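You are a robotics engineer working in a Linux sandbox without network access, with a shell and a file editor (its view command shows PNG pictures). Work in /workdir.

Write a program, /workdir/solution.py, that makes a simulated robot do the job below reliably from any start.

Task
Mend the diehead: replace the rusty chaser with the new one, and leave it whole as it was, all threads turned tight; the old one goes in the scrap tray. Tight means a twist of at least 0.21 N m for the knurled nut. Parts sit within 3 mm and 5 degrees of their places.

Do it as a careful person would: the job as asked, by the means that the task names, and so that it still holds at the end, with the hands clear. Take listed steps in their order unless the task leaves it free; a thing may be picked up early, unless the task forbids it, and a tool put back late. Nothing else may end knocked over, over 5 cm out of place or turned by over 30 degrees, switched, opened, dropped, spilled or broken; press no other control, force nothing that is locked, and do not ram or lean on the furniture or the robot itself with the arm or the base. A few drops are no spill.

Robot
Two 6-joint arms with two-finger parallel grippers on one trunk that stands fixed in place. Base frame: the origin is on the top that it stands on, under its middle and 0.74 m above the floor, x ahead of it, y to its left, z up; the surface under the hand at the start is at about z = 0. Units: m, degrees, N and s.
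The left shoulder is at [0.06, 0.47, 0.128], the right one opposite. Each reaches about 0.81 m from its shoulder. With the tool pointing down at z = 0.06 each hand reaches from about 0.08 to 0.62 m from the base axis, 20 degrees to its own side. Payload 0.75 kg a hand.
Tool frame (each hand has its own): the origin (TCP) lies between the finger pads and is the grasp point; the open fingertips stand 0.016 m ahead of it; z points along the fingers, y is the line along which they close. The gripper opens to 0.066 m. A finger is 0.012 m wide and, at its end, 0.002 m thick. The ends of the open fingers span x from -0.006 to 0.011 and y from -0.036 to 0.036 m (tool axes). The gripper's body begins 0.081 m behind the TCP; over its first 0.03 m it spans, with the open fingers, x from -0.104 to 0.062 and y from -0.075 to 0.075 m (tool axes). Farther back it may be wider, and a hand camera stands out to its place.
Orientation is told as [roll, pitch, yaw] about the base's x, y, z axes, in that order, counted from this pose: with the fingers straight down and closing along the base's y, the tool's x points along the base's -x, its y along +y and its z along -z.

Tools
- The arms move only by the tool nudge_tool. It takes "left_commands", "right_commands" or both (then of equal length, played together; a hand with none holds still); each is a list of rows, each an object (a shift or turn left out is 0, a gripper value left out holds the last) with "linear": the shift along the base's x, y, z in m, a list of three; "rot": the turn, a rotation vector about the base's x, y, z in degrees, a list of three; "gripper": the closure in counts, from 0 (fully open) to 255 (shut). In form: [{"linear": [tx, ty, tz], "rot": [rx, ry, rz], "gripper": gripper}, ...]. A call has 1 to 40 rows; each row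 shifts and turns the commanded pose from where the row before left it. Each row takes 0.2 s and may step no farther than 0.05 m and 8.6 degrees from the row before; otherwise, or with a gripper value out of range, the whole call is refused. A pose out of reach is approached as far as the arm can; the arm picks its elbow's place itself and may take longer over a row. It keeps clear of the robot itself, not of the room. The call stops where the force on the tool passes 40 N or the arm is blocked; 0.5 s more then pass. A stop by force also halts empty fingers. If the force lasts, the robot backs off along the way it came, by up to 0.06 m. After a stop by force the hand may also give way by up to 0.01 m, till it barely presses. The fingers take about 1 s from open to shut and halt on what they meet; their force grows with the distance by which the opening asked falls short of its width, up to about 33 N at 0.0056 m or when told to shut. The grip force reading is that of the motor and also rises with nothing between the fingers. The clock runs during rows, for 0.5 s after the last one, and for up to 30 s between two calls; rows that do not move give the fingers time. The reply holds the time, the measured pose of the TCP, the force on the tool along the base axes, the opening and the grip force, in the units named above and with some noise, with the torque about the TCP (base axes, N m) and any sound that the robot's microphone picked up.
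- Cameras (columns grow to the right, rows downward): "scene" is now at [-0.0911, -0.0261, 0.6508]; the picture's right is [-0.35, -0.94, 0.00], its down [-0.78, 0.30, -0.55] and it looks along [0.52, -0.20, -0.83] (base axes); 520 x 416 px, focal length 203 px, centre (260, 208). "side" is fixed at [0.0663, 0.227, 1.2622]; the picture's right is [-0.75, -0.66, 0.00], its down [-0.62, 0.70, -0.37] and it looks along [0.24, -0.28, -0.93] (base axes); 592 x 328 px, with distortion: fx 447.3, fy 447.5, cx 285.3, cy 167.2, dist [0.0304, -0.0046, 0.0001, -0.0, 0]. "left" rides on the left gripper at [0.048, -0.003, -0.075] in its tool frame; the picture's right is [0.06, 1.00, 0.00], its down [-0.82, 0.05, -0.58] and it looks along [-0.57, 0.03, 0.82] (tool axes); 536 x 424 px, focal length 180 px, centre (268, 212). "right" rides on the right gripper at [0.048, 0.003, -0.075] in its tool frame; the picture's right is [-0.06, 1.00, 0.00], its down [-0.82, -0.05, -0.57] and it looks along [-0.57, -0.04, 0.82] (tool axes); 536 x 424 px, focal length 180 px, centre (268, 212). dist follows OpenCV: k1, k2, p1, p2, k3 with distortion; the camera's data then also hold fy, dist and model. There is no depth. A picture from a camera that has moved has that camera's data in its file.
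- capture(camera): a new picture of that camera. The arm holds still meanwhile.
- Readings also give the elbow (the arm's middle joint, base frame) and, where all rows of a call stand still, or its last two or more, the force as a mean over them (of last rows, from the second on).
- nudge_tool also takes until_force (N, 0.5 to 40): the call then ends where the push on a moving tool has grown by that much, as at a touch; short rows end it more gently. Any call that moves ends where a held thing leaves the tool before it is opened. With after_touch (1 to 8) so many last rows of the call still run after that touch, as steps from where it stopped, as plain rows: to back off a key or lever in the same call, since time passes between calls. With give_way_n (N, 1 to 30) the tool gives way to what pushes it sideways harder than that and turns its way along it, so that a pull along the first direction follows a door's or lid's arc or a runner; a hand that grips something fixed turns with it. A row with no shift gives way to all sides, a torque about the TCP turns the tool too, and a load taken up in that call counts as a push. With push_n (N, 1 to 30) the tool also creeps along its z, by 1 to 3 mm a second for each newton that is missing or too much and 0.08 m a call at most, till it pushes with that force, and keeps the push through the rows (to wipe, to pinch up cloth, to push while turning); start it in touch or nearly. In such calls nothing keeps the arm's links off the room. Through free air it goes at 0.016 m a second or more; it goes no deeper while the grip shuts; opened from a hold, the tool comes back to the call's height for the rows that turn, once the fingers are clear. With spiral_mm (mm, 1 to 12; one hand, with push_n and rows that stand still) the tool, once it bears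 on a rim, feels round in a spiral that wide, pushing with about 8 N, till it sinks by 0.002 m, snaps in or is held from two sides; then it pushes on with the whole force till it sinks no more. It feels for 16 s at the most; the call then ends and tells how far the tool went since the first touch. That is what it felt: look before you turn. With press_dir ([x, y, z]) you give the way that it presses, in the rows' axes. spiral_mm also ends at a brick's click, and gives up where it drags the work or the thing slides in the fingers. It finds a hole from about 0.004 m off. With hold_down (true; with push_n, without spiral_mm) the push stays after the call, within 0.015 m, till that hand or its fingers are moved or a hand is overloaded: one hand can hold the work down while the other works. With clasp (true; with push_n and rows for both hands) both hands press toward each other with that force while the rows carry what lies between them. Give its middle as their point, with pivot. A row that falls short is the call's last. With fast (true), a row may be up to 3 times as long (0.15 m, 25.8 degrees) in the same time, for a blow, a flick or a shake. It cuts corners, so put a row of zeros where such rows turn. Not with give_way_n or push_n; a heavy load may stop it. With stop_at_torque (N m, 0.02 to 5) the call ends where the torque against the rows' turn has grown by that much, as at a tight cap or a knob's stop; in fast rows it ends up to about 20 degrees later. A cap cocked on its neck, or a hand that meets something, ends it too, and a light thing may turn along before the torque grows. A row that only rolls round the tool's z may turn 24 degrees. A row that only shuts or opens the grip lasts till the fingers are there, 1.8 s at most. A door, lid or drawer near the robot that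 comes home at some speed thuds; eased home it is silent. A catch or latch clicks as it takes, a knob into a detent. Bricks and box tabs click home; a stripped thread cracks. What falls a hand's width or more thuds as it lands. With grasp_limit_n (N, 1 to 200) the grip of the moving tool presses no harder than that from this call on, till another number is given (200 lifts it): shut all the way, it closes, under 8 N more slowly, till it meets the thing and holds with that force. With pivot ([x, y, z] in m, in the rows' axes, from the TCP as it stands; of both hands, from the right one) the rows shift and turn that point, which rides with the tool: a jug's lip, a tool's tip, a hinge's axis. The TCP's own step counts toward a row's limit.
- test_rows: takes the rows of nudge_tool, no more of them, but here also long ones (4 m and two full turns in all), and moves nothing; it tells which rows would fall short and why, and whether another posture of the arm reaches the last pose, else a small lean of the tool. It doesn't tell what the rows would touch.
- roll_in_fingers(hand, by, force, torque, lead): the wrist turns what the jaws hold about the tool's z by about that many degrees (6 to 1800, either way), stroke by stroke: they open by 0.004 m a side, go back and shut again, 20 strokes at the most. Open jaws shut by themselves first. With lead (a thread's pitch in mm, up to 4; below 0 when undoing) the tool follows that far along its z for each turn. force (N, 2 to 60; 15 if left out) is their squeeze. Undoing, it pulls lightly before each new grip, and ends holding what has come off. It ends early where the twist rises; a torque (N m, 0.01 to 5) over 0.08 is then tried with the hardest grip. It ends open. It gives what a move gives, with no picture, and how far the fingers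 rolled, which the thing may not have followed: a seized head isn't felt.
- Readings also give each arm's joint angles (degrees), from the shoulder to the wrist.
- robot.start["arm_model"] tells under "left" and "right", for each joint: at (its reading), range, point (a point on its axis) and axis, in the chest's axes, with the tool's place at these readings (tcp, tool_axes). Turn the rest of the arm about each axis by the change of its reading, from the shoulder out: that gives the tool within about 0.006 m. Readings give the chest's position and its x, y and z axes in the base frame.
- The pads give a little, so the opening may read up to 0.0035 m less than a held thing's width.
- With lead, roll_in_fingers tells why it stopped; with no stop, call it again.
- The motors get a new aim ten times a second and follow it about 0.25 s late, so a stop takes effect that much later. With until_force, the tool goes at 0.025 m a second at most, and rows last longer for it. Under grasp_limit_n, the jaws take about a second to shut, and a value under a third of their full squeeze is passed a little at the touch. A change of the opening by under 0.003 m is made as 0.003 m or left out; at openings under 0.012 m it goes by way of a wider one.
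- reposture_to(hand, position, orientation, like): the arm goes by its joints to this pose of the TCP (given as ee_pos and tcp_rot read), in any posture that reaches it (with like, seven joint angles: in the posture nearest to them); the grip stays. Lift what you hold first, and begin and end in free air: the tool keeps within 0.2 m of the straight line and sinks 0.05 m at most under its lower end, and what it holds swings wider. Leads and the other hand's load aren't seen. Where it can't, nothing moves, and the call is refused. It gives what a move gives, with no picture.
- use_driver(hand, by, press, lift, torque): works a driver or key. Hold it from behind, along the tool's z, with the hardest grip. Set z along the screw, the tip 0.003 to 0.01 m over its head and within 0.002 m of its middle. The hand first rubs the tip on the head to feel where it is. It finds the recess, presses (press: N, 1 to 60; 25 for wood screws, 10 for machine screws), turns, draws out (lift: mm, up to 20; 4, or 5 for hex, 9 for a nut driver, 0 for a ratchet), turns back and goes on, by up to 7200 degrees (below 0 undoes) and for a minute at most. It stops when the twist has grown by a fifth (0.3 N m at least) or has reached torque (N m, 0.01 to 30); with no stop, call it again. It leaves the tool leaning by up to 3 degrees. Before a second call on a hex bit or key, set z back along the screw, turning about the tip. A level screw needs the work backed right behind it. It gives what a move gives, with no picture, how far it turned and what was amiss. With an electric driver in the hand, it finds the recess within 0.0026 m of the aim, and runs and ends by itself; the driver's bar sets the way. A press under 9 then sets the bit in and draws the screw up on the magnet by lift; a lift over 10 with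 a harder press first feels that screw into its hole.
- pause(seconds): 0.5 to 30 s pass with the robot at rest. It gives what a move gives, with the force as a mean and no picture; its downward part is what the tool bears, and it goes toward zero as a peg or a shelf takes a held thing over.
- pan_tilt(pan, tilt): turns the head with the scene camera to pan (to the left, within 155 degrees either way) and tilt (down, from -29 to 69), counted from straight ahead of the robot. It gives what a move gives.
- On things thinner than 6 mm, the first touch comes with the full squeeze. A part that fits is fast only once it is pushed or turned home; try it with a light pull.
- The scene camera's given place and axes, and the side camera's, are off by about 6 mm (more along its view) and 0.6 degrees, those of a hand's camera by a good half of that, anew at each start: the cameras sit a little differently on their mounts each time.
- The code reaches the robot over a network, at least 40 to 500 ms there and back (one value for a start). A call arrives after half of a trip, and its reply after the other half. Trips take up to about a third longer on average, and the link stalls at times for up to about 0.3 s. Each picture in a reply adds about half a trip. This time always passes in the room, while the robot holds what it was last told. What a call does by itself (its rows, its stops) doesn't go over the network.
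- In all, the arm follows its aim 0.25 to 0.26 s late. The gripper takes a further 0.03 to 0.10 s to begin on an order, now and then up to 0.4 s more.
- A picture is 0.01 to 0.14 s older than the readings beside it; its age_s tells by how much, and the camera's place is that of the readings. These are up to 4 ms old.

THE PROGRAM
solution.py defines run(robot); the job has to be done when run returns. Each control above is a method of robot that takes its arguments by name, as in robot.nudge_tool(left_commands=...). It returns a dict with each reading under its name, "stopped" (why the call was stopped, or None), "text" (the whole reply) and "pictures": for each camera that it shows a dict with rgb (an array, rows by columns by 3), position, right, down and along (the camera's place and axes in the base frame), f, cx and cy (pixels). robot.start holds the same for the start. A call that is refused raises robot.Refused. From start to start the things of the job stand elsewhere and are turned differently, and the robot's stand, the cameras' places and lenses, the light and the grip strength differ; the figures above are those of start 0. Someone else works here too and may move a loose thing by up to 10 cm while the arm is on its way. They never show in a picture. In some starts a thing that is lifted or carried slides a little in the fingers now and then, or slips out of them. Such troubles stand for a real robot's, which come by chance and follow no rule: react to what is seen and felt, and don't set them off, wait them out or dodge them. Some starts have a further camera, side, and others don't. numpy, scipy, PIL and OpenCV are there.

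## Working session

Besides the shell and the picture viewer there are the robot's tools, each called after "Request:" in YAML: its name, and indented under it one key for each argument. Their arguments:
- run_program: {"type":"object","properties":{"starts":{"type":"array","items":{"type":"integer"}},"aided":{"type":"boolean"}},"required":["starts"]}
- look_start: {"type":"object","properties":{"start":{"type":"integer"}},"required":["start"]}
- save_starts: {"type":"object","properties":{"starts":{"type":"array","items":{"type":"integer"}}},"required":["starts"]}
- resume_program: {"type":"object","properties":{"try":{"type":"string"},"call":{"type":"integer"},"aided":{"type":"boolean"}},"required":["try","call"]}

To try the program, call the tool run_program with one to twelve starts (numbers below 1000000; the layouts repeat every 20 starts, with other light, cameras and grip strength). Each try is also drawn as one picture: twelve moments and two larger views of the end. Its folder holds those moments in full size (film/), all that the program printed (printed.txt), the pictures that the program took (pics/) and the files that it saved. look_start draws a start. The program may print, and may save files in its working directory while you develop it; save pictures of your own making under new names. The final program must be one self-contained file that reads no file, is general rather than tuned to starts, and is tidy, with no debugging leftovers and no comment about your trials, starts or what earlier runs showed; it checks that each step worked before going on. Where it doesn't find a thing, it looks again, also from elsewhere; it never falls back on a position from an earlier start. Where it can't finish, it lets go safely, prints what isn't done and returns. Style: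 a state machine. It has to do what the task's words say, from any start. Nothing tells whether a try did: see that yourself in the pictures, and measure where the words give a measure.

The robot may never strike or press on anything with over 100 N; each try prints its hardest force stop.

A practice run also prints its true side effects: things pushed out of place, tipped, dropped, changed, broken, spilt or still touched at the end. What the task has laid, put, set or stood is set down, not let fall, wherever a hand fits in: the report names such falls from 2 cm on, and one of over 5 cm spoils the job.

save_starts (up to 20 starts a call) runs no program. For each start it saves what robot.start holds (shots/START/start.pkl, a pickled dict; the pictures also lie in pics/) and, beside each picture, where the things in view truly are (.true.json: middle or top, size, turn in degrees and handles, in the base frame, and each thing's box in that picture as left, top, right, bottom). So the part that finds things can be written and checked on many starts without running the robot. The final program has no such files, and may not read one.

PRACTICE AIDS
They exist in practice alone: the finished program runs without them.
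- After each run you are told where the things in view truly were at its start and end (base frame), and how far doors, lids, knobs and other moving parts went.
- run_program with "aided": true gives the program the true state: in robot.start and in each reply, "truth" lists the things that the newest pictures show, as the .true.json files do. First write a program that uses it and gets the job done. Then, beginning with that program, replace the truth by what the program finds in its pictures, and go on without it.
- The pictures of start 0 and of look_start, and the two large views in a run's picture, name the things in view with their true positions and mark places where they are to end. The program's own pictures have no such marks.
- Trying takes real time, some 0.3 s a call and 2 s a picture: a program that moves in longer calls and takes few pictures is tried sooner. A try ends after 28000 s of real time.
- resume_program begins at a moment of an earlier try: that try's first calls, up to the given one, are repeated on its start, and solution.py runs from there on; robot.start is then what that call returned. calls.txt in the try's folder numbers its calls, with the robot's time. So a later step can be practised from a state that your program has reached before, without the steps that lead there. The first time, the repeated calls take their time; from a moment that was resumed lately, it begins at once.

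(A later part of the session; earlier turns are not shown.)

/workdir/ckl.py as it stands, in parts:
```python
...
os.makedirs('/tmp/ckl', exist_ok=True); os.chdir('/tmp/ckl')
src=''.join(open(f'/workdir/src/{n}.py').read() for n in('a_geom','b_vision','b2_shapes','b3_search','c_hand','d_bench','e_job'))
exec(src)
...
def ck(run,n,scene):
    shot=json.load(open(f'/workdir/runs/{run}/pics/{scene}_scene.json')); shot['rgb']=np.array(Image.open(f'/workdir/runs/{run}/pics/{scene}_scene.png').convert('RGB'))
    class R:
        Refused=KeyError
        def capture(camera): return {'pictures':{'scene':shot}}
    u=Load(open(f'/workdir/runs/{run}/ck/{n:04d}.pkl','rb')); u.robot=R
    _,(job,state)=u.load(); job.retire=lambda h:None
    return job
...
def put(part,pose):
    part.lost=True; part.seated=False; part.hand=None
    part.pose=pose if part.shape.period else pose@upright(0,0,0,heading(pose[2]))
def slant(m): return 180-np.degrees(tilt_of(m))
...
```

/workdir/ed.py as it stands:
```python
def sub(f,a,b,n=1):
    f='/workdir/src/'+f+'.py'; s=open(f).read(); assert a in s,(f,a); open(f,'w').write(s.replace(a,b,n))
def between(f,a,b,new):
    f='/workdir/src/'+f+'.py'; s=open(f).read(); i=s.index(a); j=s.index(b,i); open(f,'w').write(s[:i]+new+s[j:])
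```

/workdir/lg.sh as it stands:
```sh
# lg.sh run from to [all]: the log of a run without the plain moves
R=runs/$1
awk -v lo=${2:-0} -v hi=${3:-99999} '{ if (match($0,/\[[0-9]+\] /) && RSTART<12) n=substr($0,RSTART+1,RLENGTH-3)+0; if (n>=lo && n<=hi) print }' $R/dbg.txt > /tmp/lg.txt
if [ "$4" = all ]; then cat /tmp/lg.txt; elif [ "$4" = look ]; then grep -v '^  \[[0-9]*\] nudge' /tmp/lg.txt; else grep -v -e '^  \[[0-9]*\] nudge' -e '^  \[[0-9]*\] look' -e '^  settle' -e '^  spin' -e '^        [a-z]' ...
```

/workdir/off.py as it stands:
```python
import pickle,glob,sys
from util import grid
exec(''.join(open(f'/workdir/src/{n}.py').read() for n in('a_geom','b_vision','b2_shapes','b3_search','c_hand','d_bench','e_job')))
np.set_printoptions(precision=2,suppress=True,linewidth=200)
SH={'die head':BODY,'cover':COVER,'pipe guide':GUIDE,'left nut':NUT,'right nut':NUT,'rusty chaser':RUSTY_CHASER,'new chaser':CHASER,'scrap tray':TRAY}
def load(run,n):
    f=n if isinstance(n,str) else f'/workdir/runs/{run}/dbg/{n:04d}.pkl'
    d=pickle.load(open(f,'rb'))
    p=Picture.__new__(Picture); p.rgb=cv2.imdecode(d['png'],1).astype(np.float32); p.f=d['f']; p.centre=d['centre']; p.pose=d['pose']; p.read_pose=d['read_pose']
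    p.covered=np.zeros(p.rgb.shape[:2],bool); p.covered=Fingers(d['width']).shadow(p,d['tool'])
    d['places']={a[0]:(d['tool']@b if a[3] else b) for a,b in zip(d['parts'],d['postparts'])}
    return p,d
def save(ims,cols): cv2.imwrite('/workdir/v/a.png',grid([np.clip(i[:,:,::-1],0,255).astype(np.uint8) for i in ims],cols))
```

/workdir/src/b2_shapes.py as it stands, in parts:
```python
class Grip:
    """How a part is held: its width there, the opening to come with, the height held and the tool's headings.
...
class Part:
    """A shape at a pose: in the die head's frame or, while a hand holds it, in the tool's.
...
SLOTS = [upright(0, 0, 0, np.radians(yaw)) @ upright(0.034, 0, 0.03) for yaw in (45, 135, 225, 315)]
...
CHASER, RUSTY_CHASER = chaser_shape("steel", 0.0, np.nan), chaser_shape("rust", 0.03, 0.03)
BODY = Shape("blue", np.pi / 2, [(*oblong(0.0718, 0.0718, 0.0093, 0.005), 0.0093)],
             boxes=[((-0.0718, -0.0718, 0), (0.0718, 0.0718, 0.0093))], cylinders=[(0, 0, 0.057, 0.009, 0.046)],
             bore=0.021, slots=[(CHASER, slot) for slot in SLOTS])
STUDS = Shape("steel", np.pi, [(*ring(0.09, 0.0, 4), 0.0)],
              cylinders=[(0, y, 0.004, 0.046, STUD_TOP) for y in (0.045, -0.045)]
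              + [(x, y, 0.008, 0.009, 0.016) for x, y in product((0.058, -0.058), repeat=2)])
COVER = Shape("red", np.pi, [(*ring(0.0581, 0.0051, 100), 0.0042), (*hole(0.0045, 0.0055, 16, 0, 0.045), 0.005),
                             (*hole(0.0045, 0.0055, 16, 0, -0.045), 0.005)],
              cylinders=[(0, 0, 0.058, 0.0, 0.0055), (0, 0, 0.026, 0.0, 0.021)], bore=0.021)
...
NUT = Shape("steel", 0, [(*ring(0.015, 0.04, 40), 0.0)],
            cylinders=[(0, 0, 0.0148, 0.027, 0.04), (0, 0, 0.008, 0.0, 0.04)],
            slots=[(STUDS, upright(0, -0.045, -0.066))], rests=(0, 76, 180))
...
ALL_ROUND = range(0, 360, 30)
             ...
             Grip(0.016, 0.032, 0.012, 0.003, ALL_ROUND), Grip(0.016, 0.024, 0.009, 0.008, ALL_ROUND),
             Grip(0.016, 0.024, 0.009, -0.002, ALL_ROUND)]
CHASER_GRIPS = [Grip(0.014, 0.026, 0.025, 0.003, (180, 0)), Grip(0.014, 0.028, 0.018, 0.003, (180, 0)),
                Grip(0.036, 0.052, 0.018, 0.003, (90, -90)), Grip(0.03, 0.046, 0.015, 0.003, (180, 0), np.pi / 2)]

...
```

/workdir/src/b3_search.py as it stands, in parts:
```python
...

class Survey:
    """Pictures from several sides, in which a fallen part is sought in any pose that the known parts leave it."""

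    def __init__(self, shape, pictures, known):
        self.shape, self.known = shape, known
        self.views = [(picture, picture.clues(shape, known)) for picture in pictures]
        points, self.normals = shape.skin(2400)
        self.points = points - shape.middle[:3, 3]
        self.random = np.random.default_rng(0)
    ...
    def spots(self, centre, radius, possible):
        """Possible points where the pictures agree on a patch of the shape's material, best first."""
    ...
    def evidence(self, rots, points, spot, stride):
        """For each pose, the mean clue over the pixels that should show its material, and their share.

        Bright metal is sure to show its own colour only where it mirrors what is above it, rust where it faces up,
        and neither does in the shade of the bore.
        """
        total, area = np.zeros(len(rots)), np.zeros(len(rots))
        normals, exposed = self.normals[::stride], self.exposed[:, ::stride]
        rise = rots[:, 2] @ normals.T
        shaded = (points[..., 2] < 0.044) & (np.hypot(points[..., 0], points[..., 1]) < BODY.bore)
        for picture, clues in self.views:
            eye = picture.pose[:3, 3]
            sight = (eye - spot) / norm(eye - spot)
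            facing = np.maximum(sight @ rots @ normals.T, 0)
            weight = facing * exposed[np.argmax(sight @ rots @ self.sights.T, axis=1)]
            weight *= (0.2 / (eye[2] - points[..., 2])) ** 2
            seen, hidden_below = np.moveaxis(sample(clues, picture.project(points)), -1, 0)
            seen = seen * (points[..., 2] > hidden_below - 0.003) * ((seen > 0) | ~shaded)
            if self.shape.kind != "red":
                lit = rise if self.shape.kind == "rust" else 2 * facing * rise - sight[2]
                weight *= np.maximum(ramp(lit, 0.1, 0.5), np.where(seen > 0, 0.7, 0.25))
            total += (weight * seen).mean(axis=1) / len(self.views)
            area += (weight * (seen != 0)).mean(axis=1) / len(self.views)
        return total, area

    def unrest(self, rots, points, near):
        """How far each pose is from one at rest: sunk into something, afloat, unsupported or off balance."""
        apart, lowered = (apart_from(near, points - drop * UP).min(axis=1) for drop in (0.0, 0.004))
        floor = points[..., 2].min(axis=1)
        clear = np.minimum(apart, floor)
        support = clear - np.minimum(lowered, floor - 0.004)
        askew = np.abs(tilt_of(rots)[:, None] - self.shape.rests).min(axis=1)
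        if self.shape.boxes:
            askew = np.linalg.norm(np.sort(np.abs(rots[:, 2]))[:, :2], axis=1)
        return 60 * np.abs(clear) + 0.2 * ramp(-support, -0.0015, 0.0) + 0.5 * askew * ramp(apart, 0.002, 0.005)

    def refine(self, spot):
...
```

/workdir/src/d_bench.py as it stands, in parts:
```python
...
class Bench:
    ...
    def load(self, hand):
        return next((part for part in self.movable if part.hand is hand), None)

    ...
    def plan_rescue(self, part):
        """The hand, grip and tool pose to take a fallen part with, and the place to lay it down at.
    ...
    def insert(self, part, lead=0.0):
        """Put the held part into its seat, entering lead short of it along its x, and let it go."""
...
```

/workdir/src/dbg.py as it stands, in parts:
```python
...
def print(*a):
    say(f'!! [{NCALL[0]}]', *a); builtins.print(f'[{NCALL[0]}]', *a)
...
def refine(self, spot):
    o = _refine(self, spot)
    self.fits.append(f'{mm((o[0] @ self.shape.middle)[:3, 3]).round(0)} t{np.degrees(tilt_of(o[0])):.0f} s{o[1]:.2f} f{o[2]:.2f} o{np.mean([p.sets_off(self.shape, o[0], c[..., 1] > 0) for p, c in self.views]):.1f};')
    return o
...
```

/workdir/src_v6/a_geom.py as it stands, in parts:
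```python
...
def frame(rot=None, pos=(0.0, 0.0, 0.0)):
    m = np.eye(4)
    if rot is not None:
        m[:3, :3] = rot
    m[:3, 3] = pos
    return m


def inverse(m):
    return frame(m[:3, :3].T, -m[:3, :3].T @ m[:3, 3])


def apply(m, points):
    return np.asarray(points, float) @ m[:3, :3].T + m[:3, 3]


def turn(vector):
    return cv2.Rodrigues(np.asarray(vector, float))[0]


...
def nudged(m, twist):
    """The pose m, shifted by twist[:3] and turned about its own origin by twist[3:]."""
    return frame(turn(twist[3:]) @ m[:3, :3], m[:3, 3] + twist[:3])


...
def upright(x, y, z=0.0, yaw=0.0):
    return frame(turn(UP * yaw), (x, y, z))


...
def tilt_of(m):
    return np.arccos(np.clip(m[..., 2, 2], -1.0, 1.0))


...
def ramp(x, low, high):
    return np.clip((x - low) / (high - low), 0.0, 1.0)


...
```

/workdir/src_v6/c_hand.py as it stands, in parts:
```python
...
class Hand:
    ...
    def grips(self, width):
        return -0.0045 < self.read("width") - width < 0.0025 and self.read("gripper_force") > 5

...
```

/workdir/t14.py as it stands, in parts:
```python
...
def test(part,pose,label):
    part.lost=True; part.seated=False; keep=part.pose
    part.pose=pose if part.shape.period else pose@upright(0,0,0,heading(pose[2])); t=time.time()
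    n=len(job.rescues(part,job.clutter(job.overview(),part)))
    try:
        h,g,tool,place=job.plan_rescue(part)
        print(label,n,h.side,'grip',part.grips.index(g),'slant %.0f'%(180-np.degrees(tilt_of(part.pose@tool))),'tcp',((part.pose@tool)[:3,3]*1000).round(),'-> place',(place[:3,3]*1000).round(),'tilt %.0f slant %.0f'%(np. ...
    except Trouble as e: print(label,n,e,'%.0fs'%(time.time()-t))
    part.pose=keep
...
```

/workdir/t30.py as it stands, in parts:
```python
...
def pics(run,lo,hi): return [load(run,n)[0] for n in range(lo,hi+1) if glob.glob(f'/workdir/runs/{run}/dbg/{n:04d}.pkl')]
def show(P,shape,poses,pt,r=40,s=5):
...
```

```bash
cd /workdir; W=210 sh lg.sh 045_start325 945 962 all | head -50; W=260 sh lg.sh 045_start325 960 1050 | head -20
```

```text
  [945] nudge 2  t=2005.7 r [0.3056, 0.033, 0.1074] [1.8, -0.4, 105.9] F[-4.6, -2.0, 10.1] M[-0.26, 0.28, 0.05] w=0.0289 g=33.4
  [946] nudge 2  t=2006.8 r [0.3056, 0.0331, 0.1073] [1.8, -0.4, 105.9] F[-7.0, -5.4, 1.3] M[-0.03, 0.02, -0.01] w=0.0289 g=33.0
  [947] nudge 2  t=2007.8 r [0.3057, 0.0331, 0.1073] [1.8, -0.4, 105.9] F[-1.7, 3.2, 8.7] M[-0.22, 0.16, -0.02] w=0.0289 g=33.6
  [948] nudge 2  t=2008.9 r [0.3057, 0.0331, 0.1073] [1.8, -0.4, 105.9] F[-2.5, 3.8, 9.3] M[-0.26, 0.16, 0.03] w=0.0289 g=32.8
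  [949] nudge 2  t=2009.9 r [0.3057, 0.0331, 0.1073] [1.8, -0.4, 105.9] F[-2.4, 3.2, 8.7] M[-0.22, 0.13, -0.01] w=0.0289 g=33.4
  [950] nudge 2  t=2011.0 r [0.3057, 0.0331, 0.1073] [1.8, -0.4, 105.9] F[-2.6, 2.9, 8.6] M[-0.25, 0.17, -0.01] w=0.0289 g=32.6
  [951] nudge 2  t=2012.0 r [0.3057, 0.0331, 0.1073] [1.8, -0.4, 105.9] F[-3.0, 3.0, 8.2] M[-0.19, 0.19, -0.02] w=0.0289 g=32.5
  settle 22 [-1.1  1.3 -1.7] [-0.4  0.4  0.4]
  [952] nudge 2  t=2013.0 r [0.3057, 0.0331, 0.1073] [1.8, -0.4, 105.9] F[-2.4, 3.1, 8.1] M[-0.2, 0.14, -0.02] w=0.0289 g=32.7
!! [952] INJECTED drop of right nut [-1.  1. 86.]
  [953] nudge 1  t=2013.9 r [0.3056, 0.0331, 0.1073] [1.8, -0.4, 105.9] F[-8.7, -7.3, 0.8] M[-0.02, 0.04, -0.02] w=0.0289 g=32.9
  [954] nudge 1  t=2015.1 r [0.3242, 0.0243, 0.1069] [1.5, -0.2, 103.7] F[-3.0, -5.8, -0.7] M[-0.01, 0.0, -0.05] w=0.0577 g=0.0
  [955] pause 0 {'seconds': 1.0} t=2016.7 r [0.3242, 0.0243, 0.1069] [1.5, -0.2, 103.7] F[-3.8, -6.9, -0.5] M[-0.02, 0.03, 0.02] w=0.0577 g=0.0
  [956] nudge 1  t=2017.5 r [0.3254, 0.0239, 0.1062] [1.6, -0.2, 103.8] F[-6.9, -8.3, 0.1] M[0.04, 0.05, 0.01] w=0.0585 g=2.7
  [957] nudge 1  t=2019.2 r [0.3435, 0.0155, 0.1086] [0.8, -0.4, 101.8] F[-1.7, -1.7, 0.1] M[-0.1, 0.02, -0.01] w=0.0 g=23.3
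!! [958] fit_nuts: the right nut has left the fingers
  [959] nudge 1  t=2020.2 r [0.3607, 0.0057, 0.1077] [0.6, -0.3, 99.8] F[-1.5, -3.5, -1.2] M[-0.03, 0.14, 0.01] w=0.0 g=23.2
  [960] nudge 1  t=2022.0 r [0.3614, 0.0053, 0.1091] [0.4, -0.2, 99.8] F[-3.6, -4.3, -1.6] M[0.1, -0.01, 0.01] w=0.0481 g=0.1
CK 960 lost right nut
!! [960] LOST right nut last [ 37. -16.] [([0.0, 45.0, 86.0], 178.0, 0), ([3.0, 0.0, 30.0], 72.0, 4)]
  [961] nudge 3  t=2023.3 r [0.3639, 0.006, 0.1383] [0.0, 0.1, 100.2] F[-3.5, -4.5, -1.1] M[0.1, -0.01, 0.01] w=0.0481 g=0.0
  [962] nudge 22  t=2028.3 r [0.2268, -0.3584, 0.2434] [1.4, -0.1, 32.2] F[2.5, 0.8, 2.5] M[-0.02, -0.06, -0.03] w=0.0481 g=0.0
CK 960 lost right nut
!! [960] LOST right nut last [ 37. -16.] [([0.0, 45.0, 86.0], 178.0, 0), ([3.0, 0.0, 30.0], 72.0, 4)]
  * [972] survey steel cpu 54.0 n=0 [-29. -30.  89.] t127 s-0.06 f-0.09 o1.0; [-40.   5.  68.] t137 s-0.09 f0.19 o1.0; [-77.   4.  20.] t51 s-0.09 f-0.60 o1.0; [-40.   9.  82.] t55 s-0.01 f-0.02 o1.0; [-40. -13.  67.] t129 s-0.10 f0.16 o1.0; [ -49. -239.   49.
  * [983] survey steel cpu 11.4 n=0 [  46. -286.   12.] t75 s0.23 f0.29 o1.0; [ -11. -292.   20.] t180 s0.59 f0.68 o1.0; [ -13. -291.   20.] t179 s0.59 f0.68 o1.0;
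  * [983] examine False right nut mid [   1. -262.   20.] tilt 0 z [0. 0. 1.] x [1. 0. 0.] seated False | err [  -2. -262.  -10.] Tyaw 72.0 Ttilt 4
  * [993] survey steel cpu 39.7 n=1 [  62. -260.   45.] t31 s0.12 f0.30 o1.0; [ -82. -278.   20.] t1 s0.26 f0.48 o0.6; [-33. -28.  68.] t73 s-0.01 f0.28 o1.0; [-57.  40.  26.] t67 s-0.00 f-0.08 o0.6; [-25. -36.  85.] t107 s0.12 f0.17 o1.0; [ 134. -287.   12.] 
  * [1003] survey steel cpu 11.8 n=0 [  60. -290.   20.] t180 s0.45 f0.67 o0.4; [  59. -290.   20.] t179 s0.45 f0.67 o0.4; [  62. -290.   21.] t178 s0.44 f0.67 o0.4;
  * [1003] examine False right nut mid [  62. -260.   45.] tilt 31 z [ 0.11 -0.51  0.85] x [-0.08 -0.86 -0.5 ] seated False | err [  59. -260.   15.] Tyaw 72.0 Ttilt 4
  * [1014] survey steel cpu 48.2 n=0 [-40.  24.  63.] t43 s-0.14 f0.05 o1.0; [-23. -38.  83.] t59 s-0.15 f-0.27 o1.0; [-19.  38.  49.] t95 s-0.22 f0.51 o1.0; [-43.  -6.  69.] t136 s-0.25 f-0.19 o1.0; [-292.  -36.   12.] t76 s0.01 f0.02 o0.8; [-66. 162.  13.] t
  * [1024] survey steel cpu 47.4 n=0 [-70. 155.  13.] t76 s0.03 f0.08 o1.0; [-36.  24.  65.] t116 s-0.15 f0.04 o1.0; [ 2. -1. 34.] t149 s0.03 f0.30 o1.0; [ 68. 220.  12.] t76 s-0.05 f-0.11 o0.0; [-37.  22.  65.] t115 s-0.15 f0.05 o1.0; [-52. -45.  25.] t64 s-0
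  * [1034] survey steel cpu 38.5 n=0 [31. 12. 65.] t33 s-0.00 f0.31 o1.0; [ 2. -1. 35.] t148 s0.01 f0.11 o1.0; [33. 10. 64.] t32 s-0.01 f0.29 o1.0; [  73. -222.   46.] t26 s0.04 f0.12 o0.6; [ 263. -139.   12.] t76 s0.00 f0.02 o0.4; [235. -22.  12.] t76 s-0.04 
  * [1044] survey steel cpu 64.7 n=0 [-31. -28.  84.] t53 s0.07 f0.10 o1.0; [-41.   9.  67.] t124 s0.03 f0.34 o1.0; [-64.  13.  22.] t134 s-0.31 f-0.52 o1.0; [-40.   8.  82.] t58 s0.12 f0.15 o1.0; [-40. -12.  67.] t132 s0.04 f0.38 o1.0; [-40.  -6.  83.] t53 s0
```

```bash
cd /workdir && W=210 sh lg.sh 045_start325 924 944 all | head -50; grep STOP runs/045_start325/dbg.txt | cut -c1-250
```

```text
  [924] nudge 6  t=1982.9 r [0.1916, -0.1577, 0.0626] [1.0, -0.8, 104.8] F[-0.6, 0.2, -2.7] M[0.06, -0.06, 0.0] w=0.0285 g=32.7
  [925] look r [-116. -190.   59.] d [-0.  0.  0.] [ 0. -0. -0.] diehe:0/0 cover:0/0 leftn:0/0 right:24/24
       held right nut slide [-0.   0.1  0.1] [ 0.   0.3 -0. ] | err [-1. -1. -0.] Tyaw 33.0 Ttilt 1
  [925] look r [-116. -190.   59.] d [-0.  0.  0.] [ 0. -0. -0.] diehe:0/0 cover:0/0 leftn:0/0 right:24/24
       held right nut slide [-0.4  0.1 -4.5] [ 0.  0. -0.] | err [-1. -0. -0.] Tyaw 33.0 Ttilt 1
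  [925] look r [-116. -190.   59.] d [0. 0. 0.] [ 0. -0. -0.] diehe:0/0 cover:0/0 leftn:0/0 right:24/24
       held right nut slide [-0.8  0.  -9.2] [ 0.  -0.3  0. ] | err [-1. -0. -1.] Tyaw 33.0 Ttilt 1
  [925] look r [-116. -190.   59.] d [-0.  0.  0.] [ 0. -0. -0.] diehe:0/0 cover:0/0 leftn:0/0 right:1/27
       held right nut slide [0.1 0.  1. ] [-0.  0.  0.] | err [ -1.  -1. -16.] Tyaw 33.0 Ttilt 1
  [926] nudge 5  t=1985.0 r [0.1909, -0.1598, 0.159] [1.1, -0.9, 104.6] F[0.8, 0.1, -3.0] M[0.08, -0.04, 0.01] w=0.0285 g=33.2
  [927] nudge 9  t=1987.4 r [0.3091, 0.0189, 0.158] [1.2, -0.5, 105.8] F[-3.0, -5.7, -2.2] M[0.05, -0.01, 0.04] w=0.0285 g=33.0
  [928] nudge 3  t=1988.7 r [0.3048, 0.0306, 0.1284] [1.3, -0.6, 105.8] F[-1.7, -3.3, -1.8] M[-0.06, -0.05, 0.02] w=0.0285 g=32.8
  [929] look r [ -2.  -1. 124.] d [ 0.8 -0.3 -0.1] [-0.1 -0.1  0. ] diehe:46/51 cover:10/77 leftn:29/29 right:22/24
       held right nut slide [ 0.4  0.  -0.1] [ 0.   0.7 -0. ] | err [ 1. -1.  2.] Tyaw 34.0 Ttilt 0
  [929] look r [ -2.  -1. 124.] d [ 0.8 -0.3 -0.1] [-0.1 -0.1  0.1] diehe:46/51 cover:10/77 leftn:29/29 right:23/24
       held right nut slide [ 0.1  0.  -4.7] [ 0.   0.5 -0. ] | err [ 1. -1.  1.] Tyaw 34.0 Ttilt 0
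  [929] look r [ -2.  -1. 124.] d [ 0.8 -0.3 -0.1] [-0.1 -0.1  0.1] diehe:46/51 cover:10/77 leftn:29/29 right:23/24
       held right nut slide [-0.4  0.  -9.3] [ 0.   0.1 -0. ] | err [ 1. -1.  1.] Tyaw 34.0 Ttilt 0
  [929] look r [ -2.  -1. 124.] d [ 0.8 -0.3 -0.1] [-0.1 -0.1  0.1] diehe:46/51 cover:10/83 leftn:29/29 right:13/25
       held right nut slide [ 4.9 -0.  -7.7] [-0.   9.6  0. ] | err [ 2. -2. -6.] Tyaw 34.0 Ttilt 0
  [930] nudge 2  t=1990.2 r [0.3058, 0.0329, 0.1136] [1.2, -0.9, 105.7] F[2.6, 5.6, 4.3] M[-0.17, 0.09, 0.0] w=0.0289 g=33.0
  [931] nudge 2  t=1991.3 r [0.3059, 0.0329, 0.1136] [0.7, -1.2, 105.8] F[1.2, 4.2, 6.8] M[-0.15, 0.18, 0.01] w=0.0289 g=32.6
  [932] nudge 2  t=1992.3 r [0.3043, 0.0334, 0.1082] [1.3, -1.1, 105.8] F[-3.3, -3.4, 1.2] M[-0.01, 0.04, -0.02] w=0.0289 g=33.2
  [933] nudge 2  t=1993.3 r [0.3045, 0.0333, 0.1081] [1.3, -1.0, 105.8] F[-1.1, 2.3, 7.8] M[-0.19, 0.14, 0.01] w=0.0289 g=33.1
  [934] nudge 2  t=1994.4 r [0.3045, 0.0333, 0.1081] [1.2, -1.0, 105.8] F[-1.0, 1.0, 3.8] M[-0.16, 0.12, 0.03] w=0.0289 g=33.0
  [935] nudge 2  t=1995.4 r [0.3046, 0.0333, 0.108] [1.2, -1.1, 105.9] F[-1.8, 1.1, 4.6] M[-0.16, 0.15, 0.0] w=0.0289 g=32.5
  [936] nudge 2  t=1996.4 r [0.3047, 0.0333, 0.108] [1.2, -1.1, 106.0] F[-0.5, 3.3, 6.8] M[-0.19, 0.14, 0.01] w=0.0289 g=33.6
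  [937] nudge 2  t=1997.5 r [0.3047, 0.0333, 0.108] [1.2, -1.1, 106.0] F[0.0, 3.5, 6.5] M[-0.24, 0.16, 0.03] w=0.0289 g=32.7
  [938] nudge 2  t=1998.5 r [0.3047, 0.0334, 0.108] [1.2, -1.1, 106.0] F[-1.0, 3.2, 6.1] M[-0.2, 0.15, -0.03] w=0.0289 g=32.9
  [939] nudge 2  t=1999.5 r [0.3048, 0.0329, 0.1081] [1.2, -1.0, 106.0] F[-5.1, -6.2, -1.9] M[0.08, 0.06, -0.02] w=0.0289 g=32.8
  [940] nudge 2  t=2000.5 r [0.3048, 0.033, 0.1081] [1.3, -0.9, 106.1] F[-6.5, -6.7, -2.5] M[0.05, 0.02, 0.01] w=0.0289 g=32.5
  [941] nudge 2  t=2001.6 r [0.3048, 0.0333, 0.1085] [1.4, -0.7, 106.1] F[-6.1, -7.5, -2.7] M[0.07, 0.0, 0.04] w=0.0289 g=33.1
  [942] nudge 2  t=2002.6 r [0.3049, 0.0333, 0.1085] [1.4, -0.8, 106.1] F[-4.1, -3.4, 0.8] M[-0.14, 0.13, -0.01] w=0.0289 g=32.9
  [943] nudge 2  t=2003.7 r [0.3049, 0.0334, 0.108] [1.4, -0.8, 106.0] F[-3.2, 1.2, 2.7] M[-0.14, 0.12, -0.02] w=0.0289 g=32.8
  [944] nudge 2  t=2004.7 r [0.3054, 0.0326, 0.1077] [1.6, -0.5, 105.8] F[-6.1, -6.2, -0.9] M[0.04, 0.07, -0.02] w=0.0289 g=33.0
  STOP [907] stopped in row 22 (left hand): the torque grew by the amount asked; the commanded pose is now the measured one [0.6, -0.3, 0.6] [-0.09, -0.13, -0.09]
```

```bash
cd /workdir && python3 - <<'EOF'
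import pickle,glob
for run in ('044_start325','045_start325'):
    fs=[f for f in sorted(glob.glob(f'runs/{run}/dbg/*.pkl')) if int(f[-8:-4])>786]
    for f in fs[:1]+fs[6:7]:
        d=pickle.load(open(f,'rb')); print(f,[(t['name'],t['centre']) for t in d['truth'] if 'chaser' in t['name'] or 'cover' in t['name']])
EOF
```

```text
runs/044_start325/dbg/0791.pkl [('chaser', [0.331, 0.009, 0.045]), ('chaser', [0.331, 0.058, 0.045]), ('new chaser', [0.283, 0.057, 0.045]), ('chaser', [0.283, 0.009, 0.045]), ('die head cover', [0.307, 0.033, 0.071]), ('rusty chaser', [0.319, -0.15, 0.019])]
runs/044_start325/dbg/0817.pkl [('chaser', [0.331, 0.058, 0.045]), ('new chaser', [0.283, 0.057, 0.045]), ('chaser', [0.283, 0.009, 0.045]), ('die head cover', [0.307, 0.033, 0.071]), ('rusty chaser', [0.319, -0.15, 0.019])]
runs/045_start325/dbg/0791.pkl [('chaser', [0.331, 0.009, 0.045]), ('chaser', [0.241, 0.183, 0.018]), ('new chaser', [0.283, 0.057, 0.048]), ('chaser', [0.291, 0.004, 0.062]), ('die head cover', [0.315, 0.035, 0.079]), ('rusty chaser', [0.32, -0.151, 0.019])]
runs/045_start325/dbg/0818.pkl [('chaser', [0.241, 0.183, 0.018]), ('new chaser', [0.283, 0.057, 0.048]), ('chaser', [0.291, 0.004, 0.062]), ('die head cover', [0.315, 0.035, 0.079]), ('rusty chaser', [0.32, -0.151, 0.019])]
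```

```bash
cd /workdir && for r in runs/036_start*; do echo $r $(grep '^key' $r/dbg.txt); done; for r in runs/041_start*; do echo $r $(grep '^key' $r/dbg.txt); done; python3 - <<'EOF'
k=lambda r:[l.split()[1] for l in open(f'/workdir/runs/{r}/dbg.txt') if l.startswith('key')][0]
open('/workdir/stress.txt','w').write('{%s: [("fit_nuts","right nut","lift",("at",0,0,0.07),(0,0,0))],\n%s: [("scrap_rusty_chaser","rusty chaser","lift",("at",-0.002,0.002,0.05),(0,0,0))]}'%(k('041_start313'),k('041_start314')))
EOF
cat stress.txt
```

```text
runs/036_start237 key 0.3235
runs/036_start4 key 0.267
runs/036_start5 key 0.3069
runs/036_start6 key 0.3363
runs/036_start8 key 0.3085
runs/041_start313 key 0.317
runs/041_start314 key 0.3402
runs/041_start315 key 0.2787
runs/041_start316 key 0.338
{0.317: [("fit_nuts","right nut","lift",("at",0,0,0.07),(0,0,0))],
0.3402: [("scrap_rusty_chaser","rusty chaser","lift",("at",-0.002,0.002,0.05),(0,0,0))]}
```

Request:
run_program:
  starts: [313,314]
  aided: true

```text
start 313: the program ran to its end; ended at 2341 s after 885 calls; force stops 0; side effects: none; picture: runs/046_start313/film.png
truly, at the start (base frame, m): chaser middle [0.331, 0.009, 0.045], turned -45.0 degrees; chaser middle [0.331, 0.057, 0.045], turned 45.0 degrees; new chaser middle [0.383, 0.178, 0.015], turned -167.0 degrees; chaser middle [0.283, 0.009, 0.045], turned -135.0 degrees; die head cover middle [0.307, 0.033, 0.07], turned -90.0 degrees; pipe guide middle [0.307, 0.033, 0.077], turned -90.0 degrees; knurled nut middle [0.307, 0.078, 0.086], turned -90.0 degrees; knurled nut middle [0.307, -0.012, 0.086], turned -90.0 degrees; rusty chaser middle [0.283, 0.057, 0.045], turned 135.0 degrees; scrap tray top [0.354, -0.156, 0.004],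 turned -90.0 degrees; stop rod middle [0.374, 0.25, 0.059], turned -90.0 degrees; scrap tray middle [0.354, -0.156, 0.015], turned -90.0 degrees; taper shank middle [0.287, 0.29, 0.047], turned -90.0 degrees; planet pin middle [0.2, 0.235, 0.036], turned -90.0 degrees; sun gear spindle middle [0.374, 0.33, 0.058], turned -90.0 degrees; planet pin middle [0.2, 0.282, 0.036], turned -90.0 degrees
truly, at the end (base frame, m): chaser middle [0.004, 0.156, 0.015], turned -45.0 degrees; chaser middle [0.206, 0.148, 0.015], turned 44.0 degrees; new chaser middle [0.168, 0.085, 0.015], turned 136.0 degrees; chaser middle [0.364, 0.152, 0.015], turned -135.0 degrees; die head cover middle [0.063, 0.261, 0.011], turned -89.0 degrees; pipe guide middle [0.111, 0.153, 0.014], turned -90.0 degrees; knurled nut middle [0.275, 0.151, 0.02], turned -106.0 degrees; knurled nut middle [0.306, 0.032, 0.03], turned -24.0 degrees; rusty chaser middle [0.355, -0.155, 0.019], turned 90.0 degrees; scrap tray top [0.354, -0.156, 0.004], turned -90.0 degrees; blue ringed tap middle [0.287, -0.344, 0.064], turned -90.0 degrees; red ringed tap middle [0.222, -0.344, 0.054], turned -90.0 degrees; yellow ringed tap middle [0.352, -0.344, 0.049], turned -90.0 degrees; draining block middle [0.32, -0.344, 0.014], turned -90.0 degrees; green ringed tap middle [0.417, -0.344, 0.061], turned -90.0 degrees; blue banded die middle [0.22, -0.26, 0.011], turned -90.0 degrees
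[463] The left nut is tight at 0.48 N m.
[489] INJECTED drop of right nut [ 0. -0. 91.]
[495] fit_nuts: the right nut has left the fingers
[497] LOST right nut last [-0. -8.] [([0.0, 45.0, 86.0], 177.0, 0), ([-1.0, -1.0, 30.0], -25.0, 0)]
[720] LOST right nut last [-4. -8.] [([-32.0, 118.0, 20.0], -106.0, 0), ([-1.0, -1.0, 30.0], -24.0, 0)]
[743] scrap_rusty_chaser: the fallen right nut is out of reach
[743] LOST right nut last [-13.   4.] [([-32.0, 118.0, 20.0], -106.0, 0), ([-1.0, -1.0, 30.0], -24.0, 0)]
[765] scrap_rusty_chaser: the fallen right nut is out of reach
[765] LOST right nut last [-14.  -3.] [([-32.0, 118.0, 20.0], -106.0, 0), ([-1.0, -1.0, 30.0], -24.0, 0)]
[787] scrap_rusty_chaser: the fallen right nut is out of reach
[787] LOST right nut last [14. -2.] [([-32.0, 118.0, 20.0], -106.0, 0), ([-1.0, -1.0, 30.0], -24.0, 0)]
[809] scrap_rusty_chaser: the fallen right nut is out of reach
[809] LOST right nut last [-12.   8.] [([-32.0, 118.0, 20.0], -106.0, 0), ([-1.0, -1.0, 30.0], -24.0, 0)]
[831] scrap_rusty_chaser: the fallen right nut is out of reach
[831] LOST right nut last [  7. -12.] [([-32.0, 118.0, 20.0], -106.0, 0), ([-1.0, -1.0, 30.0], -24.0, 0)]
[853] scrap_rusty_chaser: the fallen right nut is out of reach
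[853] LOST right nut last [  4. -13.] [([-32.0, 118.0, 20.0], -106.0, 0), ([-1.0, -1.0, 30.0], -24.0, 0)]
[875] scrap_rusty_chaser: the fallen right nut is out of reach
[875] LOST right nut last [-12.   6.] [([-32.0, 118.0, 20.0], -106.0, 0), ([-1.0, -1.0, 30.0], -24.0, 0)]
[886] END cpu cap t=2341 cpu=704

start 314: the program ran to its end; ended at 1761 s after 597 calls; force stops 0; side effects: none; picture: runs/046_start314/film.png
truly, at the start (base frame, m): chaser middle [0.381, -0.041, 0.045], turned -45.0 degrees; chaser middle [0.381, 0.007, 0.045], turned 45.0 degrees; new chaser middle [0.337, 0.114, 0.015], turned -21.0 degrees; die head cover middle [0.357, -0.017, 0.07], turned -90.0 degrees; pipe guide middle [0.357, -0.017, 0.077], turned -90.0 degrees; knurled nut middle [0.357, 0.028, 0.086], turned -90.0 degrees; knurled nut middle [0.357, -0.062, 0.086], turned -90.0 degrees; scrap tray top [0.318, -0.196, 0.004], turned -98.0 degrees; stop rod middle [0.424, 0.2, 0.059], turned -90.0 degrees; scrap tray middle [0.318, -0.196, 0.015], turned -98.0 degrees; planet pin middle [0.25, 0.185, 0.036], turned -90.0 degrees; taper shank middle [0.337, 0.24, 0.047], turned -90.0 degrees; planet pin middle [0.25, 0.232, 0.036], turned -90.0 degrees; blue banded die middle [0.27, -0.31, 0.011], turned -90.0 degrees; red banded die middle [0.344, -0.31, 0.007], turned -90.0 degrees; sun gear spindle middle [0.424, 0.28, 0.058], turned -90.0 degrees
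truly, at the end (base frame, m): chaser middle [0.225, -0.099, 0.015], turned -45.0 degrees; chaser middle [0.156, 0.223, 0.015], turned 45.0 degrees; new chaser middle [0.337, 0.114, 0.015], turned -21.0 degrees; chaser middle [0.025, -0.173, 0.015], turned -135.0 degrees; die head cover middle [0.152, -0.286, 0.011], turned -90.0 degrees; pipe guide middle [0.189, -0.169, 0.014], turned -90.0 degrees; knurled nut middle [0.145, 0.148, 0.02], turned -10.0 degrees; knurled nut middle [0.099, -0.172, 0.02], turned 35.0 degrees; rusty chaser middle [0.356, -0.015, 0.025], turned 142.0 degrees; scrap tray top [0.318, -0.196, 0.004], turned -98.0 degrees; red ringed tap middle [0.272, -0.394, 0.054], turned -90.0 degrees; blue ringed tap middle [0.337, -0.394, 0.064], turned -90.0 degrees; planet pin middle [0.25, 0.279, 0.036], turned -90.0 degrees; rod buffer middle [0.25, 0.332, 0.023], turned -90.0 degrees; thrust collar middle [0.25, 0.388, 0.016], turned -90.0 degrees; blue banded die middle [0.27, -0.31, 0.011], turned -90.0 degrees
[315] INJECTED drop of rusty chaser [-2.  3. 66.]
[321] scrap_rusty_chaser: the rusty chaser has left the fingers
[323] LOST rusty chaser last [-2.  2.] [([-1.0, 2.0, 25.0], 142.0, 0)]
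[416] LOST rusty chaser last [-3. -4.] [([-1.0, 2.0, 25.0], 142.0, 0)]
[439] scrap_rusty_chaser: the fallen rusty chaser is out of reach
[439] LOST rusty chaser last [ 1. -2.] [([-1.0, 2.0, 25.0], 142.0, 0)]
[461] scrap_rusty_chaser: the fallen rusty chaser is out of reach
[461] LOST rusty chaser last [-2. -8.] [([-1.0, 2.0, 25.0], 142.0, 0)]
[483] scrap_rusty_chaser: the fallen rusty chaser is out of reach
[483] LOST rusty chaser last [-1. -2.] [([-1.0, 2.0, 25.0], 142.0, 0)]
[505] scrap_rusty_chaser: the fallen rusty chaser is out of reach
[505] LOST rusty chaser last [1. 1.] [([-1.0, 2.0, 25.0], 142.0, 0)]
[527] scrap_rusty_chaser: the fallen rusty chaser is out of reach
[527] LOST rusty chaser last [-12.   8.] [([-1.0, 2.0, 25.0], 142.0, 0)]
[549] scrap_rusty_chaser: the fallen rusty chaser is out of reach
[549] LOST rusty chaser last [-0. -3.] [([-1.0, 2.0, 25.0], 142.0, 0)]
[571] scrap_rusty_chaser: the fallen rusty chaser is out of reach
[571] LOST rusty chaser last [-2. -2.] [([-1.0, 2.0, 25.0], 142.0, 0)]
[593] scrap_rusty_chaser: the fallen rusty chaser is out of reach
[597] Not done: the cover isn't fitted to the mended die head.
[597] Not done: the pipe guide isn't fitted to the mended die head.
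[597] Not done: the left nut isn't fitted to the mended die head.
[597] Not done: the right nut isn't fitted to the mended die head.
[597] Not done: the rusty chaser isn't in the scrap tray.
[597] Not done: the old chaser isn't fitted to the mended die head.
[597] Not done: the old chaser isn't fitted to the mended die head.
[597] Not done: the old chaser isn't fitted to the mended die head.
[597] Not done: the new chaser isn't fitted to the mended die head.
[597] END None t=1761 cpu=669
```

```bash
cd /workdir; W=200 sh lg.sh 046_start313 497 900 | grep -e 'seek' -e '^CK' | head -24; W=200 sh lg.sh 046_start314 320 900 | grep -e seek
```

```text
CK 497 lost right nut
  * [519] seek right nut mid [-0. -5. 34.] tilt 167 z [ 0.19  0.13 -0.97] x [0.82 0.53 0.23] seated False | err [ 1. -4.  4.] Tyaw -25.0 Ttilt 0
CK 519 remove_guide t=1133.1 cpu=108
CK 519 remove_nuts t=1133.1 cpu=108
CK 605 remove_cover t=1366.8 cpu=111
CK 627 clear_bore t=1399.9 cpu=112
CK 720 lost right nut
  * [741] seek right nut mid [-6.  1. 34.] tilt 24 z [ 0.37 -0.15  0.92] x [-0.85  0.33  0.4 ] seated False | err [-5.  2.  4.] Tyaw -24.0 Ttilt 0
CK 743 lost right nut
  * [763] seek right nut mid [-6. -2. 33.] tilt 21 z [0.35 0.05 0.93] x [-0.92 -0.13  0.36] seated False | err [-6. -1.  3.] Tyaw -24.0 Ttilt 0
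CK 765 lost right nut
  * [785] seek right nut mid [ 6. -1. 33.] tilt 25 z [-0.43  0.05  0.9 ] x [ 0.9  -0.11  0.43] seated False | err [ 6. -0.  3.] Tyaw -24.0 Ttilt 0
CK 787 lost right nut
  * [807] seek right nut mid [-6.  3. 33.] tilt 23 z [ 0.3  -0.24  0.92] x [-0.71  0.59  0.38] seated False | err [-5.  4.  3.] Tyaw -24.0 Ttilt 0
CK 809 lost right nut
  * [829] seek right nut mid [ 2. -5. 33.] tilt 25 z [-0.26  0.35  0.9 ] x [ 0.54 -0.72  0.43] seated False | err [ 3. -4.  3.] Tyaw -24.0 Ttilt 0
CK 831 lost right nut
  * [851] seek right nut mid [ 1. -6. 33.] tilt 24 z [-0.17  0.37  0.91] x [ 0.38 -0.83  0.41] seated False | err [ 2. -5.  3.] Tyaw -24.0 Ttilt 0
CK 853 lost right nut
  * [873] seek right nut mid [-6.  2. 33.] tilt 22 z [ 0.3  -0.23  0.93] x [-0.74  0.55  0.38] seated False | err [-5.  3.  3.] Tyaw -24.0 Ttilt 0
CK 875 lost right nut
  * [344] seek rusty chaser mid [-2.  0. 28.] tilt 17 z [0.06 0.29 0.96] x [-0.78  0.61 -0.14] seated False | err [-1. -2.  3.] Tyaw 142.0 Ttilt 0
  * [437] seek rusty chaser mid [-0.  0. 29.] tilt 8 z [-0.08  0.12  0.99] x [-0.75  0.65 -0.14] seated False | err [ 1. -2.  4.] Tyaw 142.0 Ttilt 0
  * [459] seek rusty chaser mid [-0. -0. 29.] tilt 31 z [0.14 0.49 0.86] x [-0.87  0.47 -0.13] seated False | err [ 1. -2.  4.] Tyaw 142.0 Ttilt 0
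  * [481] seek rusty chaser mid [-1. -0. 28.] tilt 9 z [0.01 0.15 0.99] x [-0.78  0.62 -0.08] seated False | err [ 0. -2.  3.] Tyaw 142.0 Ttilt 0
  * [503] seek rusty chaser mid [-0.  2. 28.] tilt 3 z [-0.05  0.03  1.  ] x [-0.78  0.63 -0.05] seated False | err [ 1. -0.  2.] Tyaw 142.0 Ttilt 0
  * [525] seek rusty chaser mid [-2.  1. 33.] tilt 58 z [ 0.7  -0.47  0.53] x [-0.37  0.39  0.84] seated False | err [-1. -1.  8.] Tyaw 142.0 Ttilt 0
  * [547] seek rusty chaser mid [-0. -0. 27.] tilt 10 z [0.01 0.18 0.98] x [-0.79  0.61 -0.11] seated False | err [ 1. -2.  2.] Tyaw 142.0 Ttilt 0
  * [569] seek rusty chaser mid [-1. -0. 28.] tilt 10 z [0.13 0.11 0.99] x [-0.78  0.62  0.04] seated False | err [ 0. -2.  3.] Tyaw 142.0 Ttilt 0
  * [591] seek rusty chaser mid [-0. -0. 30.] tilt 31 z [0.16 0.49 0.86] x [-0.85  0.52 -0.14] seated False | err [ 1. -2.  5.] Tyaw 142.0 Ttilt 0
```

```bash
cd /workdir && cat > /tmp/e.py <<'EOF'
import sys; sys.path.insert(0,'/workdir')
from ed import *
sub('b3_search','''class Survey:''','''def in_shade(points):
    """Whether each point lies down in the die head's bore."""
    return (points[..., 2] < 0.044) & (np.hypot(points[..., 0], points[..., 1]) < BODY.bore)


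class Survey:''')
sub('b3_search','''        rise = rots[:, 2] @ normals.T
        shaded = (points[..., 2] < 0.044) & (np.hypot(points[..., 0], points[..., 1]) < BODY.bore)
''','''        rise, shaded = rots[:, 2] @ normals.T, in_shade(points)
''')
sub('b3_search','''        return 60 * np.abs(clear) + 0.2 * ramp(-support, -0.0015, 0.0) + 0.5 * askew * ramp(apart, 0.002, 0.005)
''','''        unpropped = np.maximum(ramp(apart, 0.002, 0.005), ramp(in_shade(points).mean(axis=1), 0.1, 0.4))
        return 60 * np.abs(clear) + 0.2 * ramp(-support, -0.0015, 0.0) + 0.5 * askew * unpropped
''')
EOF
python3 /tmp/e.py; cat > t44.py <<'EOF'
import t30
from t30 import *
B=[Part('b',BODY,seat=np.eye(4)),Part('s',STUDS,seat=np.eye(4))]
C=lambda ks:[Part('c',CHASER,seat=SLOTS[k]) for k in ks]
COV=lambda y:[Part('c',COVER,seat=upright(0,0,.06)),Part('n',NUT,seat=upright(0,y,.066))]
def f(a):
    run,lo,hi,shape,base=a
    P=pics(run,lo,hi); S=Survey(shape,P,base); t=time.time()
    F=sorted([S.refine(s) for s in S.spots((0,0),.025,lambda p:p[...,0]<9)[:2]],key=lambda f:-f[1])
    out=f'{run} {lo} n={len(P)} {time.time()-t:.0f}s'
    for pose,sc,fill in F: out+='\n   %.2f fill %.2f '%(sc,fill)+str(((pose@shape.middle)[:3,3]*1000).round())+'tilt %.0f'%np.degrees(np.arccos(pose[2,2]))+str(pose[:3,0])
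    return out
CASES=[('046_start313',510,519,NUT,B+C(range(4))+COV(.045)),('046_start313',732,741,NUT,B),('044_start325',419,428,NUT,B),('043_start325',190,199,NUT,B+C(range(4))+COV(-.045)),('046_start314',335,344,RUSTY_CHASER,B+C((0,2,3))),('046_start314',450,459,RUSTY_CHASER,B),('046_start314',516,525,RUSTY_CHASER,B)]
if __name__=='__main__':
    for o in Pool(2).imap(f,CASES): print(o)
    t30.base=B
    save(show(pics('046_start314',450,459),RUSTY_CHASER,[upright(-.001,.002,.01,np.radians(142))],(0,0,.04),r=26,s=4)+show(pics('046_start313',732,741),NUT,[upright(-.001,-.001,.01,0)],(0,0,.04),r=26,s=4),5)
EOF
python3 t44.py
```

```text
046_start313 510 n=5 25s
   0.41 fill 0.42 [-0. -1. 31.]tilt 0[ 0.75  0.66 -0.01]
   0.41 fill 0.41 [ 0. -2. 30.]tilt 0[0.61 0.8  0.  ]
046_start313 732 n=5 15s
   0.97 fill 0.92 [-2. -2. 30.]tilt 1[-0.46  0.89  0.01]
   0.96 fill 0.92 [-2. -1. 30.]tilt 0[ 0.76  0.65 -0.  ]
044_start325 419 n=5 15s
   0.64 fill 0.84 [ 1.  2. 30.]tilt 178[ 0.98 -0.18  0.  ]
   0.61 fill 0.83 [ 2.  1. 30.]tilt 179[ 0.8 -0.6  0. ]
043_start325 190 n=5 23s
   0.12 fill 0.45 [ 1.  0. 30.]tilt 177[-0.93 -0.38  0.01]
   -0.01 fill 0.64 [-2.  0. 20.]tilt 76[-0.31 -0.95 -0.08]
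046_start314 335 n=5 20s
   0.65 fill 0.91 [ 1.  2. 25.]tilt 179[-0.8   0.6  -0.01]
   0.64 fill 0.90 [-0.  2. 26.]tilt 2[-0.76  0.65 -0.04]
046_start314 450 n=5 16s
   0.74 fill 0.92 [ 0.  2. 26.]tilt 1[ 0.77 -0.64 -0.  ]
   0.73 fill 0.91 [-0.  2. 27.]tilt 2[-0.78  0.63 -0.04]
046_start314 516 n=5 14s
   0.73 fill 0.91 [-0.  2. 26.]tilt 1[-0.76  0.65  0.01]
   0.73 fill 0.92 [ 1.  2. 27.]tilt 1[ 0.75 -0.66 -0.01]
```

View /workdir/v/a.png

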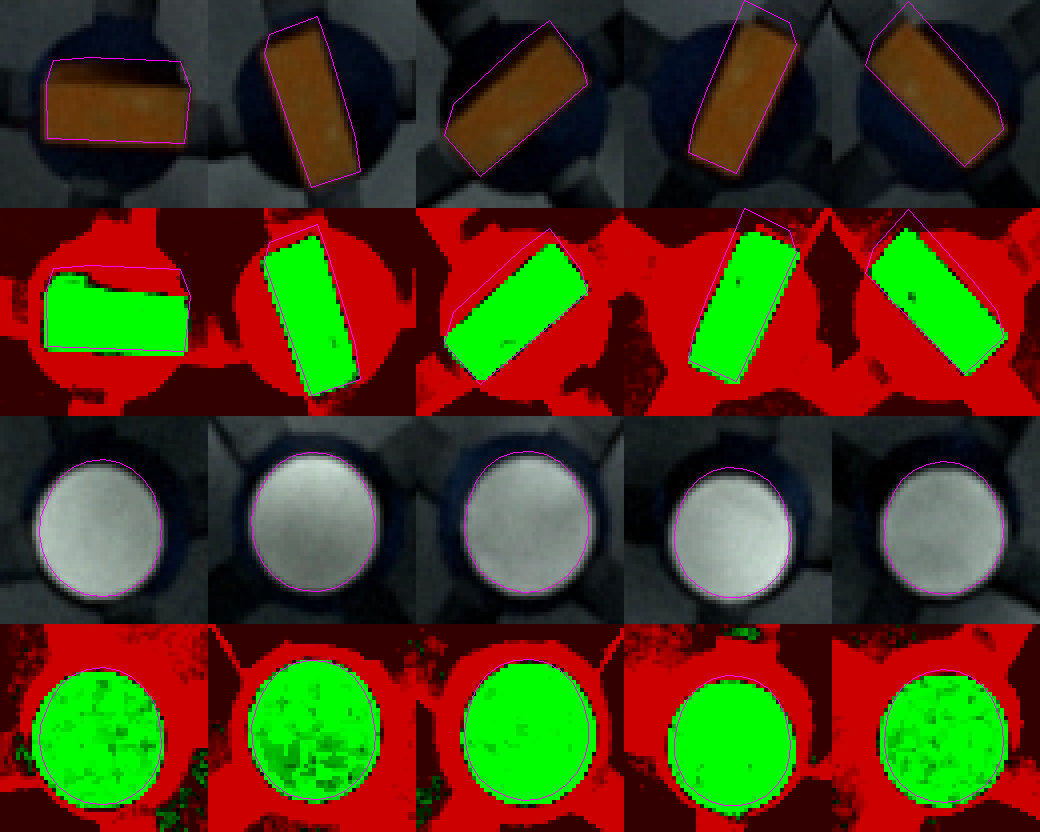

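```bash
cd /workdir && cat > /tmp/e.py <<'EOF'
import sys; sys.path.insert(0,'/workdir')
from ed import *
sub('b2_shapes','''             Grip(0.016, 0.024, 0.009, -0.002, ALL_ROUND)]''','''             Grip(0.016, 0.024, 0.009, -0.002, ALL_ROUND), Grip(0.03, 0.04, 0.0385, 0.003, ALL_ROUND)]''')
sub('b2_shapes','''Grip(0.03, 0.046, 0.015, 0.003, (180, 0), np.pi / 2)]''','''Grip(0.03, 0.046, 0.015, 0.003, (180, 0), np.pi / 2),
                Grip(0.014, 0.019, 0.027, 0.003, (180, 0))]''')
EOF
python3 /tmp/e.py; ls runs/046_start313/pics | grep scene.png | tail -9 | head -3; ls runs/046_start314/pics | grep scene.png | tail -9 | head -3; cat > t45.py <<'EOF'
from ckl import *
import glob
rng=np.random.default_rng(1)
for run,n,name,pose in (('046_start313',743,'right nut',upright(-.001,-.001,.01)),('046_start314',439,'rusty chaser',upright(-.001,.002,.01,np.radians(142))),('046_start314',439,'rusty chaser',upright(-.001,.002,.04,np.radians(142))@frame(turn((np.pi,0,0))))):
    sc=[f.split('/')[-1][:-10] for f in sorted(glob.glob(f'/workdir/runs/{run}/pics/*scene.png'))][-1]
    job=ck(run,n,sc); part=[p for p in job.movable if p.name==name][0]
    for k in range(4):
        put(part,nudged(pose@part.shape.middle,rng.normal(size=6)*(.001,.001,.0005,.015,.015,.02)*(k>0))@inverse(part.shape.middle)); t=time.time()
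        try:
            o=job.plan_rescue(part); g=part.pose@o[2]
            print(name,o[0].side,part.grips.index(o[1]),'slant %.0f'%slant(g),apply(g,(0.003,0,.0155))*1000,'tilt',np.degrees(tilt_of(o[3])).round(),round(time.time()-t))
        except Trouble as e: print(e)
EOF
python3 t45.py
```

```text
741_scene.png
763_scene.png
797_scene.png
451_scene.png
486_scene.png
509_scene.png
right nut left 5 slant 0 [-1. -1. 47.] tilt 0.0 7
right nut left 5 slant 0 [-1.53 -0.49 47.18] tilt 0.0 7
right nut left 5 slant 1 [-1.73 -1.32 46.76] tilt 0.0 6
right nut left 5 slant 1 [-1.53 -1.2  43.  ] tilt 0.0 6
rusty chaser right 4 slant 6 [-1.45  2.35 31.53] tilt 0.0 1
rusty chaser right 4 slant 2 [ 1.22  0.57 35.31] tilt 0.0 1
rusty chaser right 4 slant 5 [-2.08  0.7  31.61] tilt 0.0 1
rusty chaser right 4 slant 6 [-1.52  1.4  31.48] tilt 0.0 1
the fallen rusty chaser is out of reach
the fallen rusty chaser is out of reach
the fallen rusty chaser is out of reach
the fallen rusty chaser is out of reach
```

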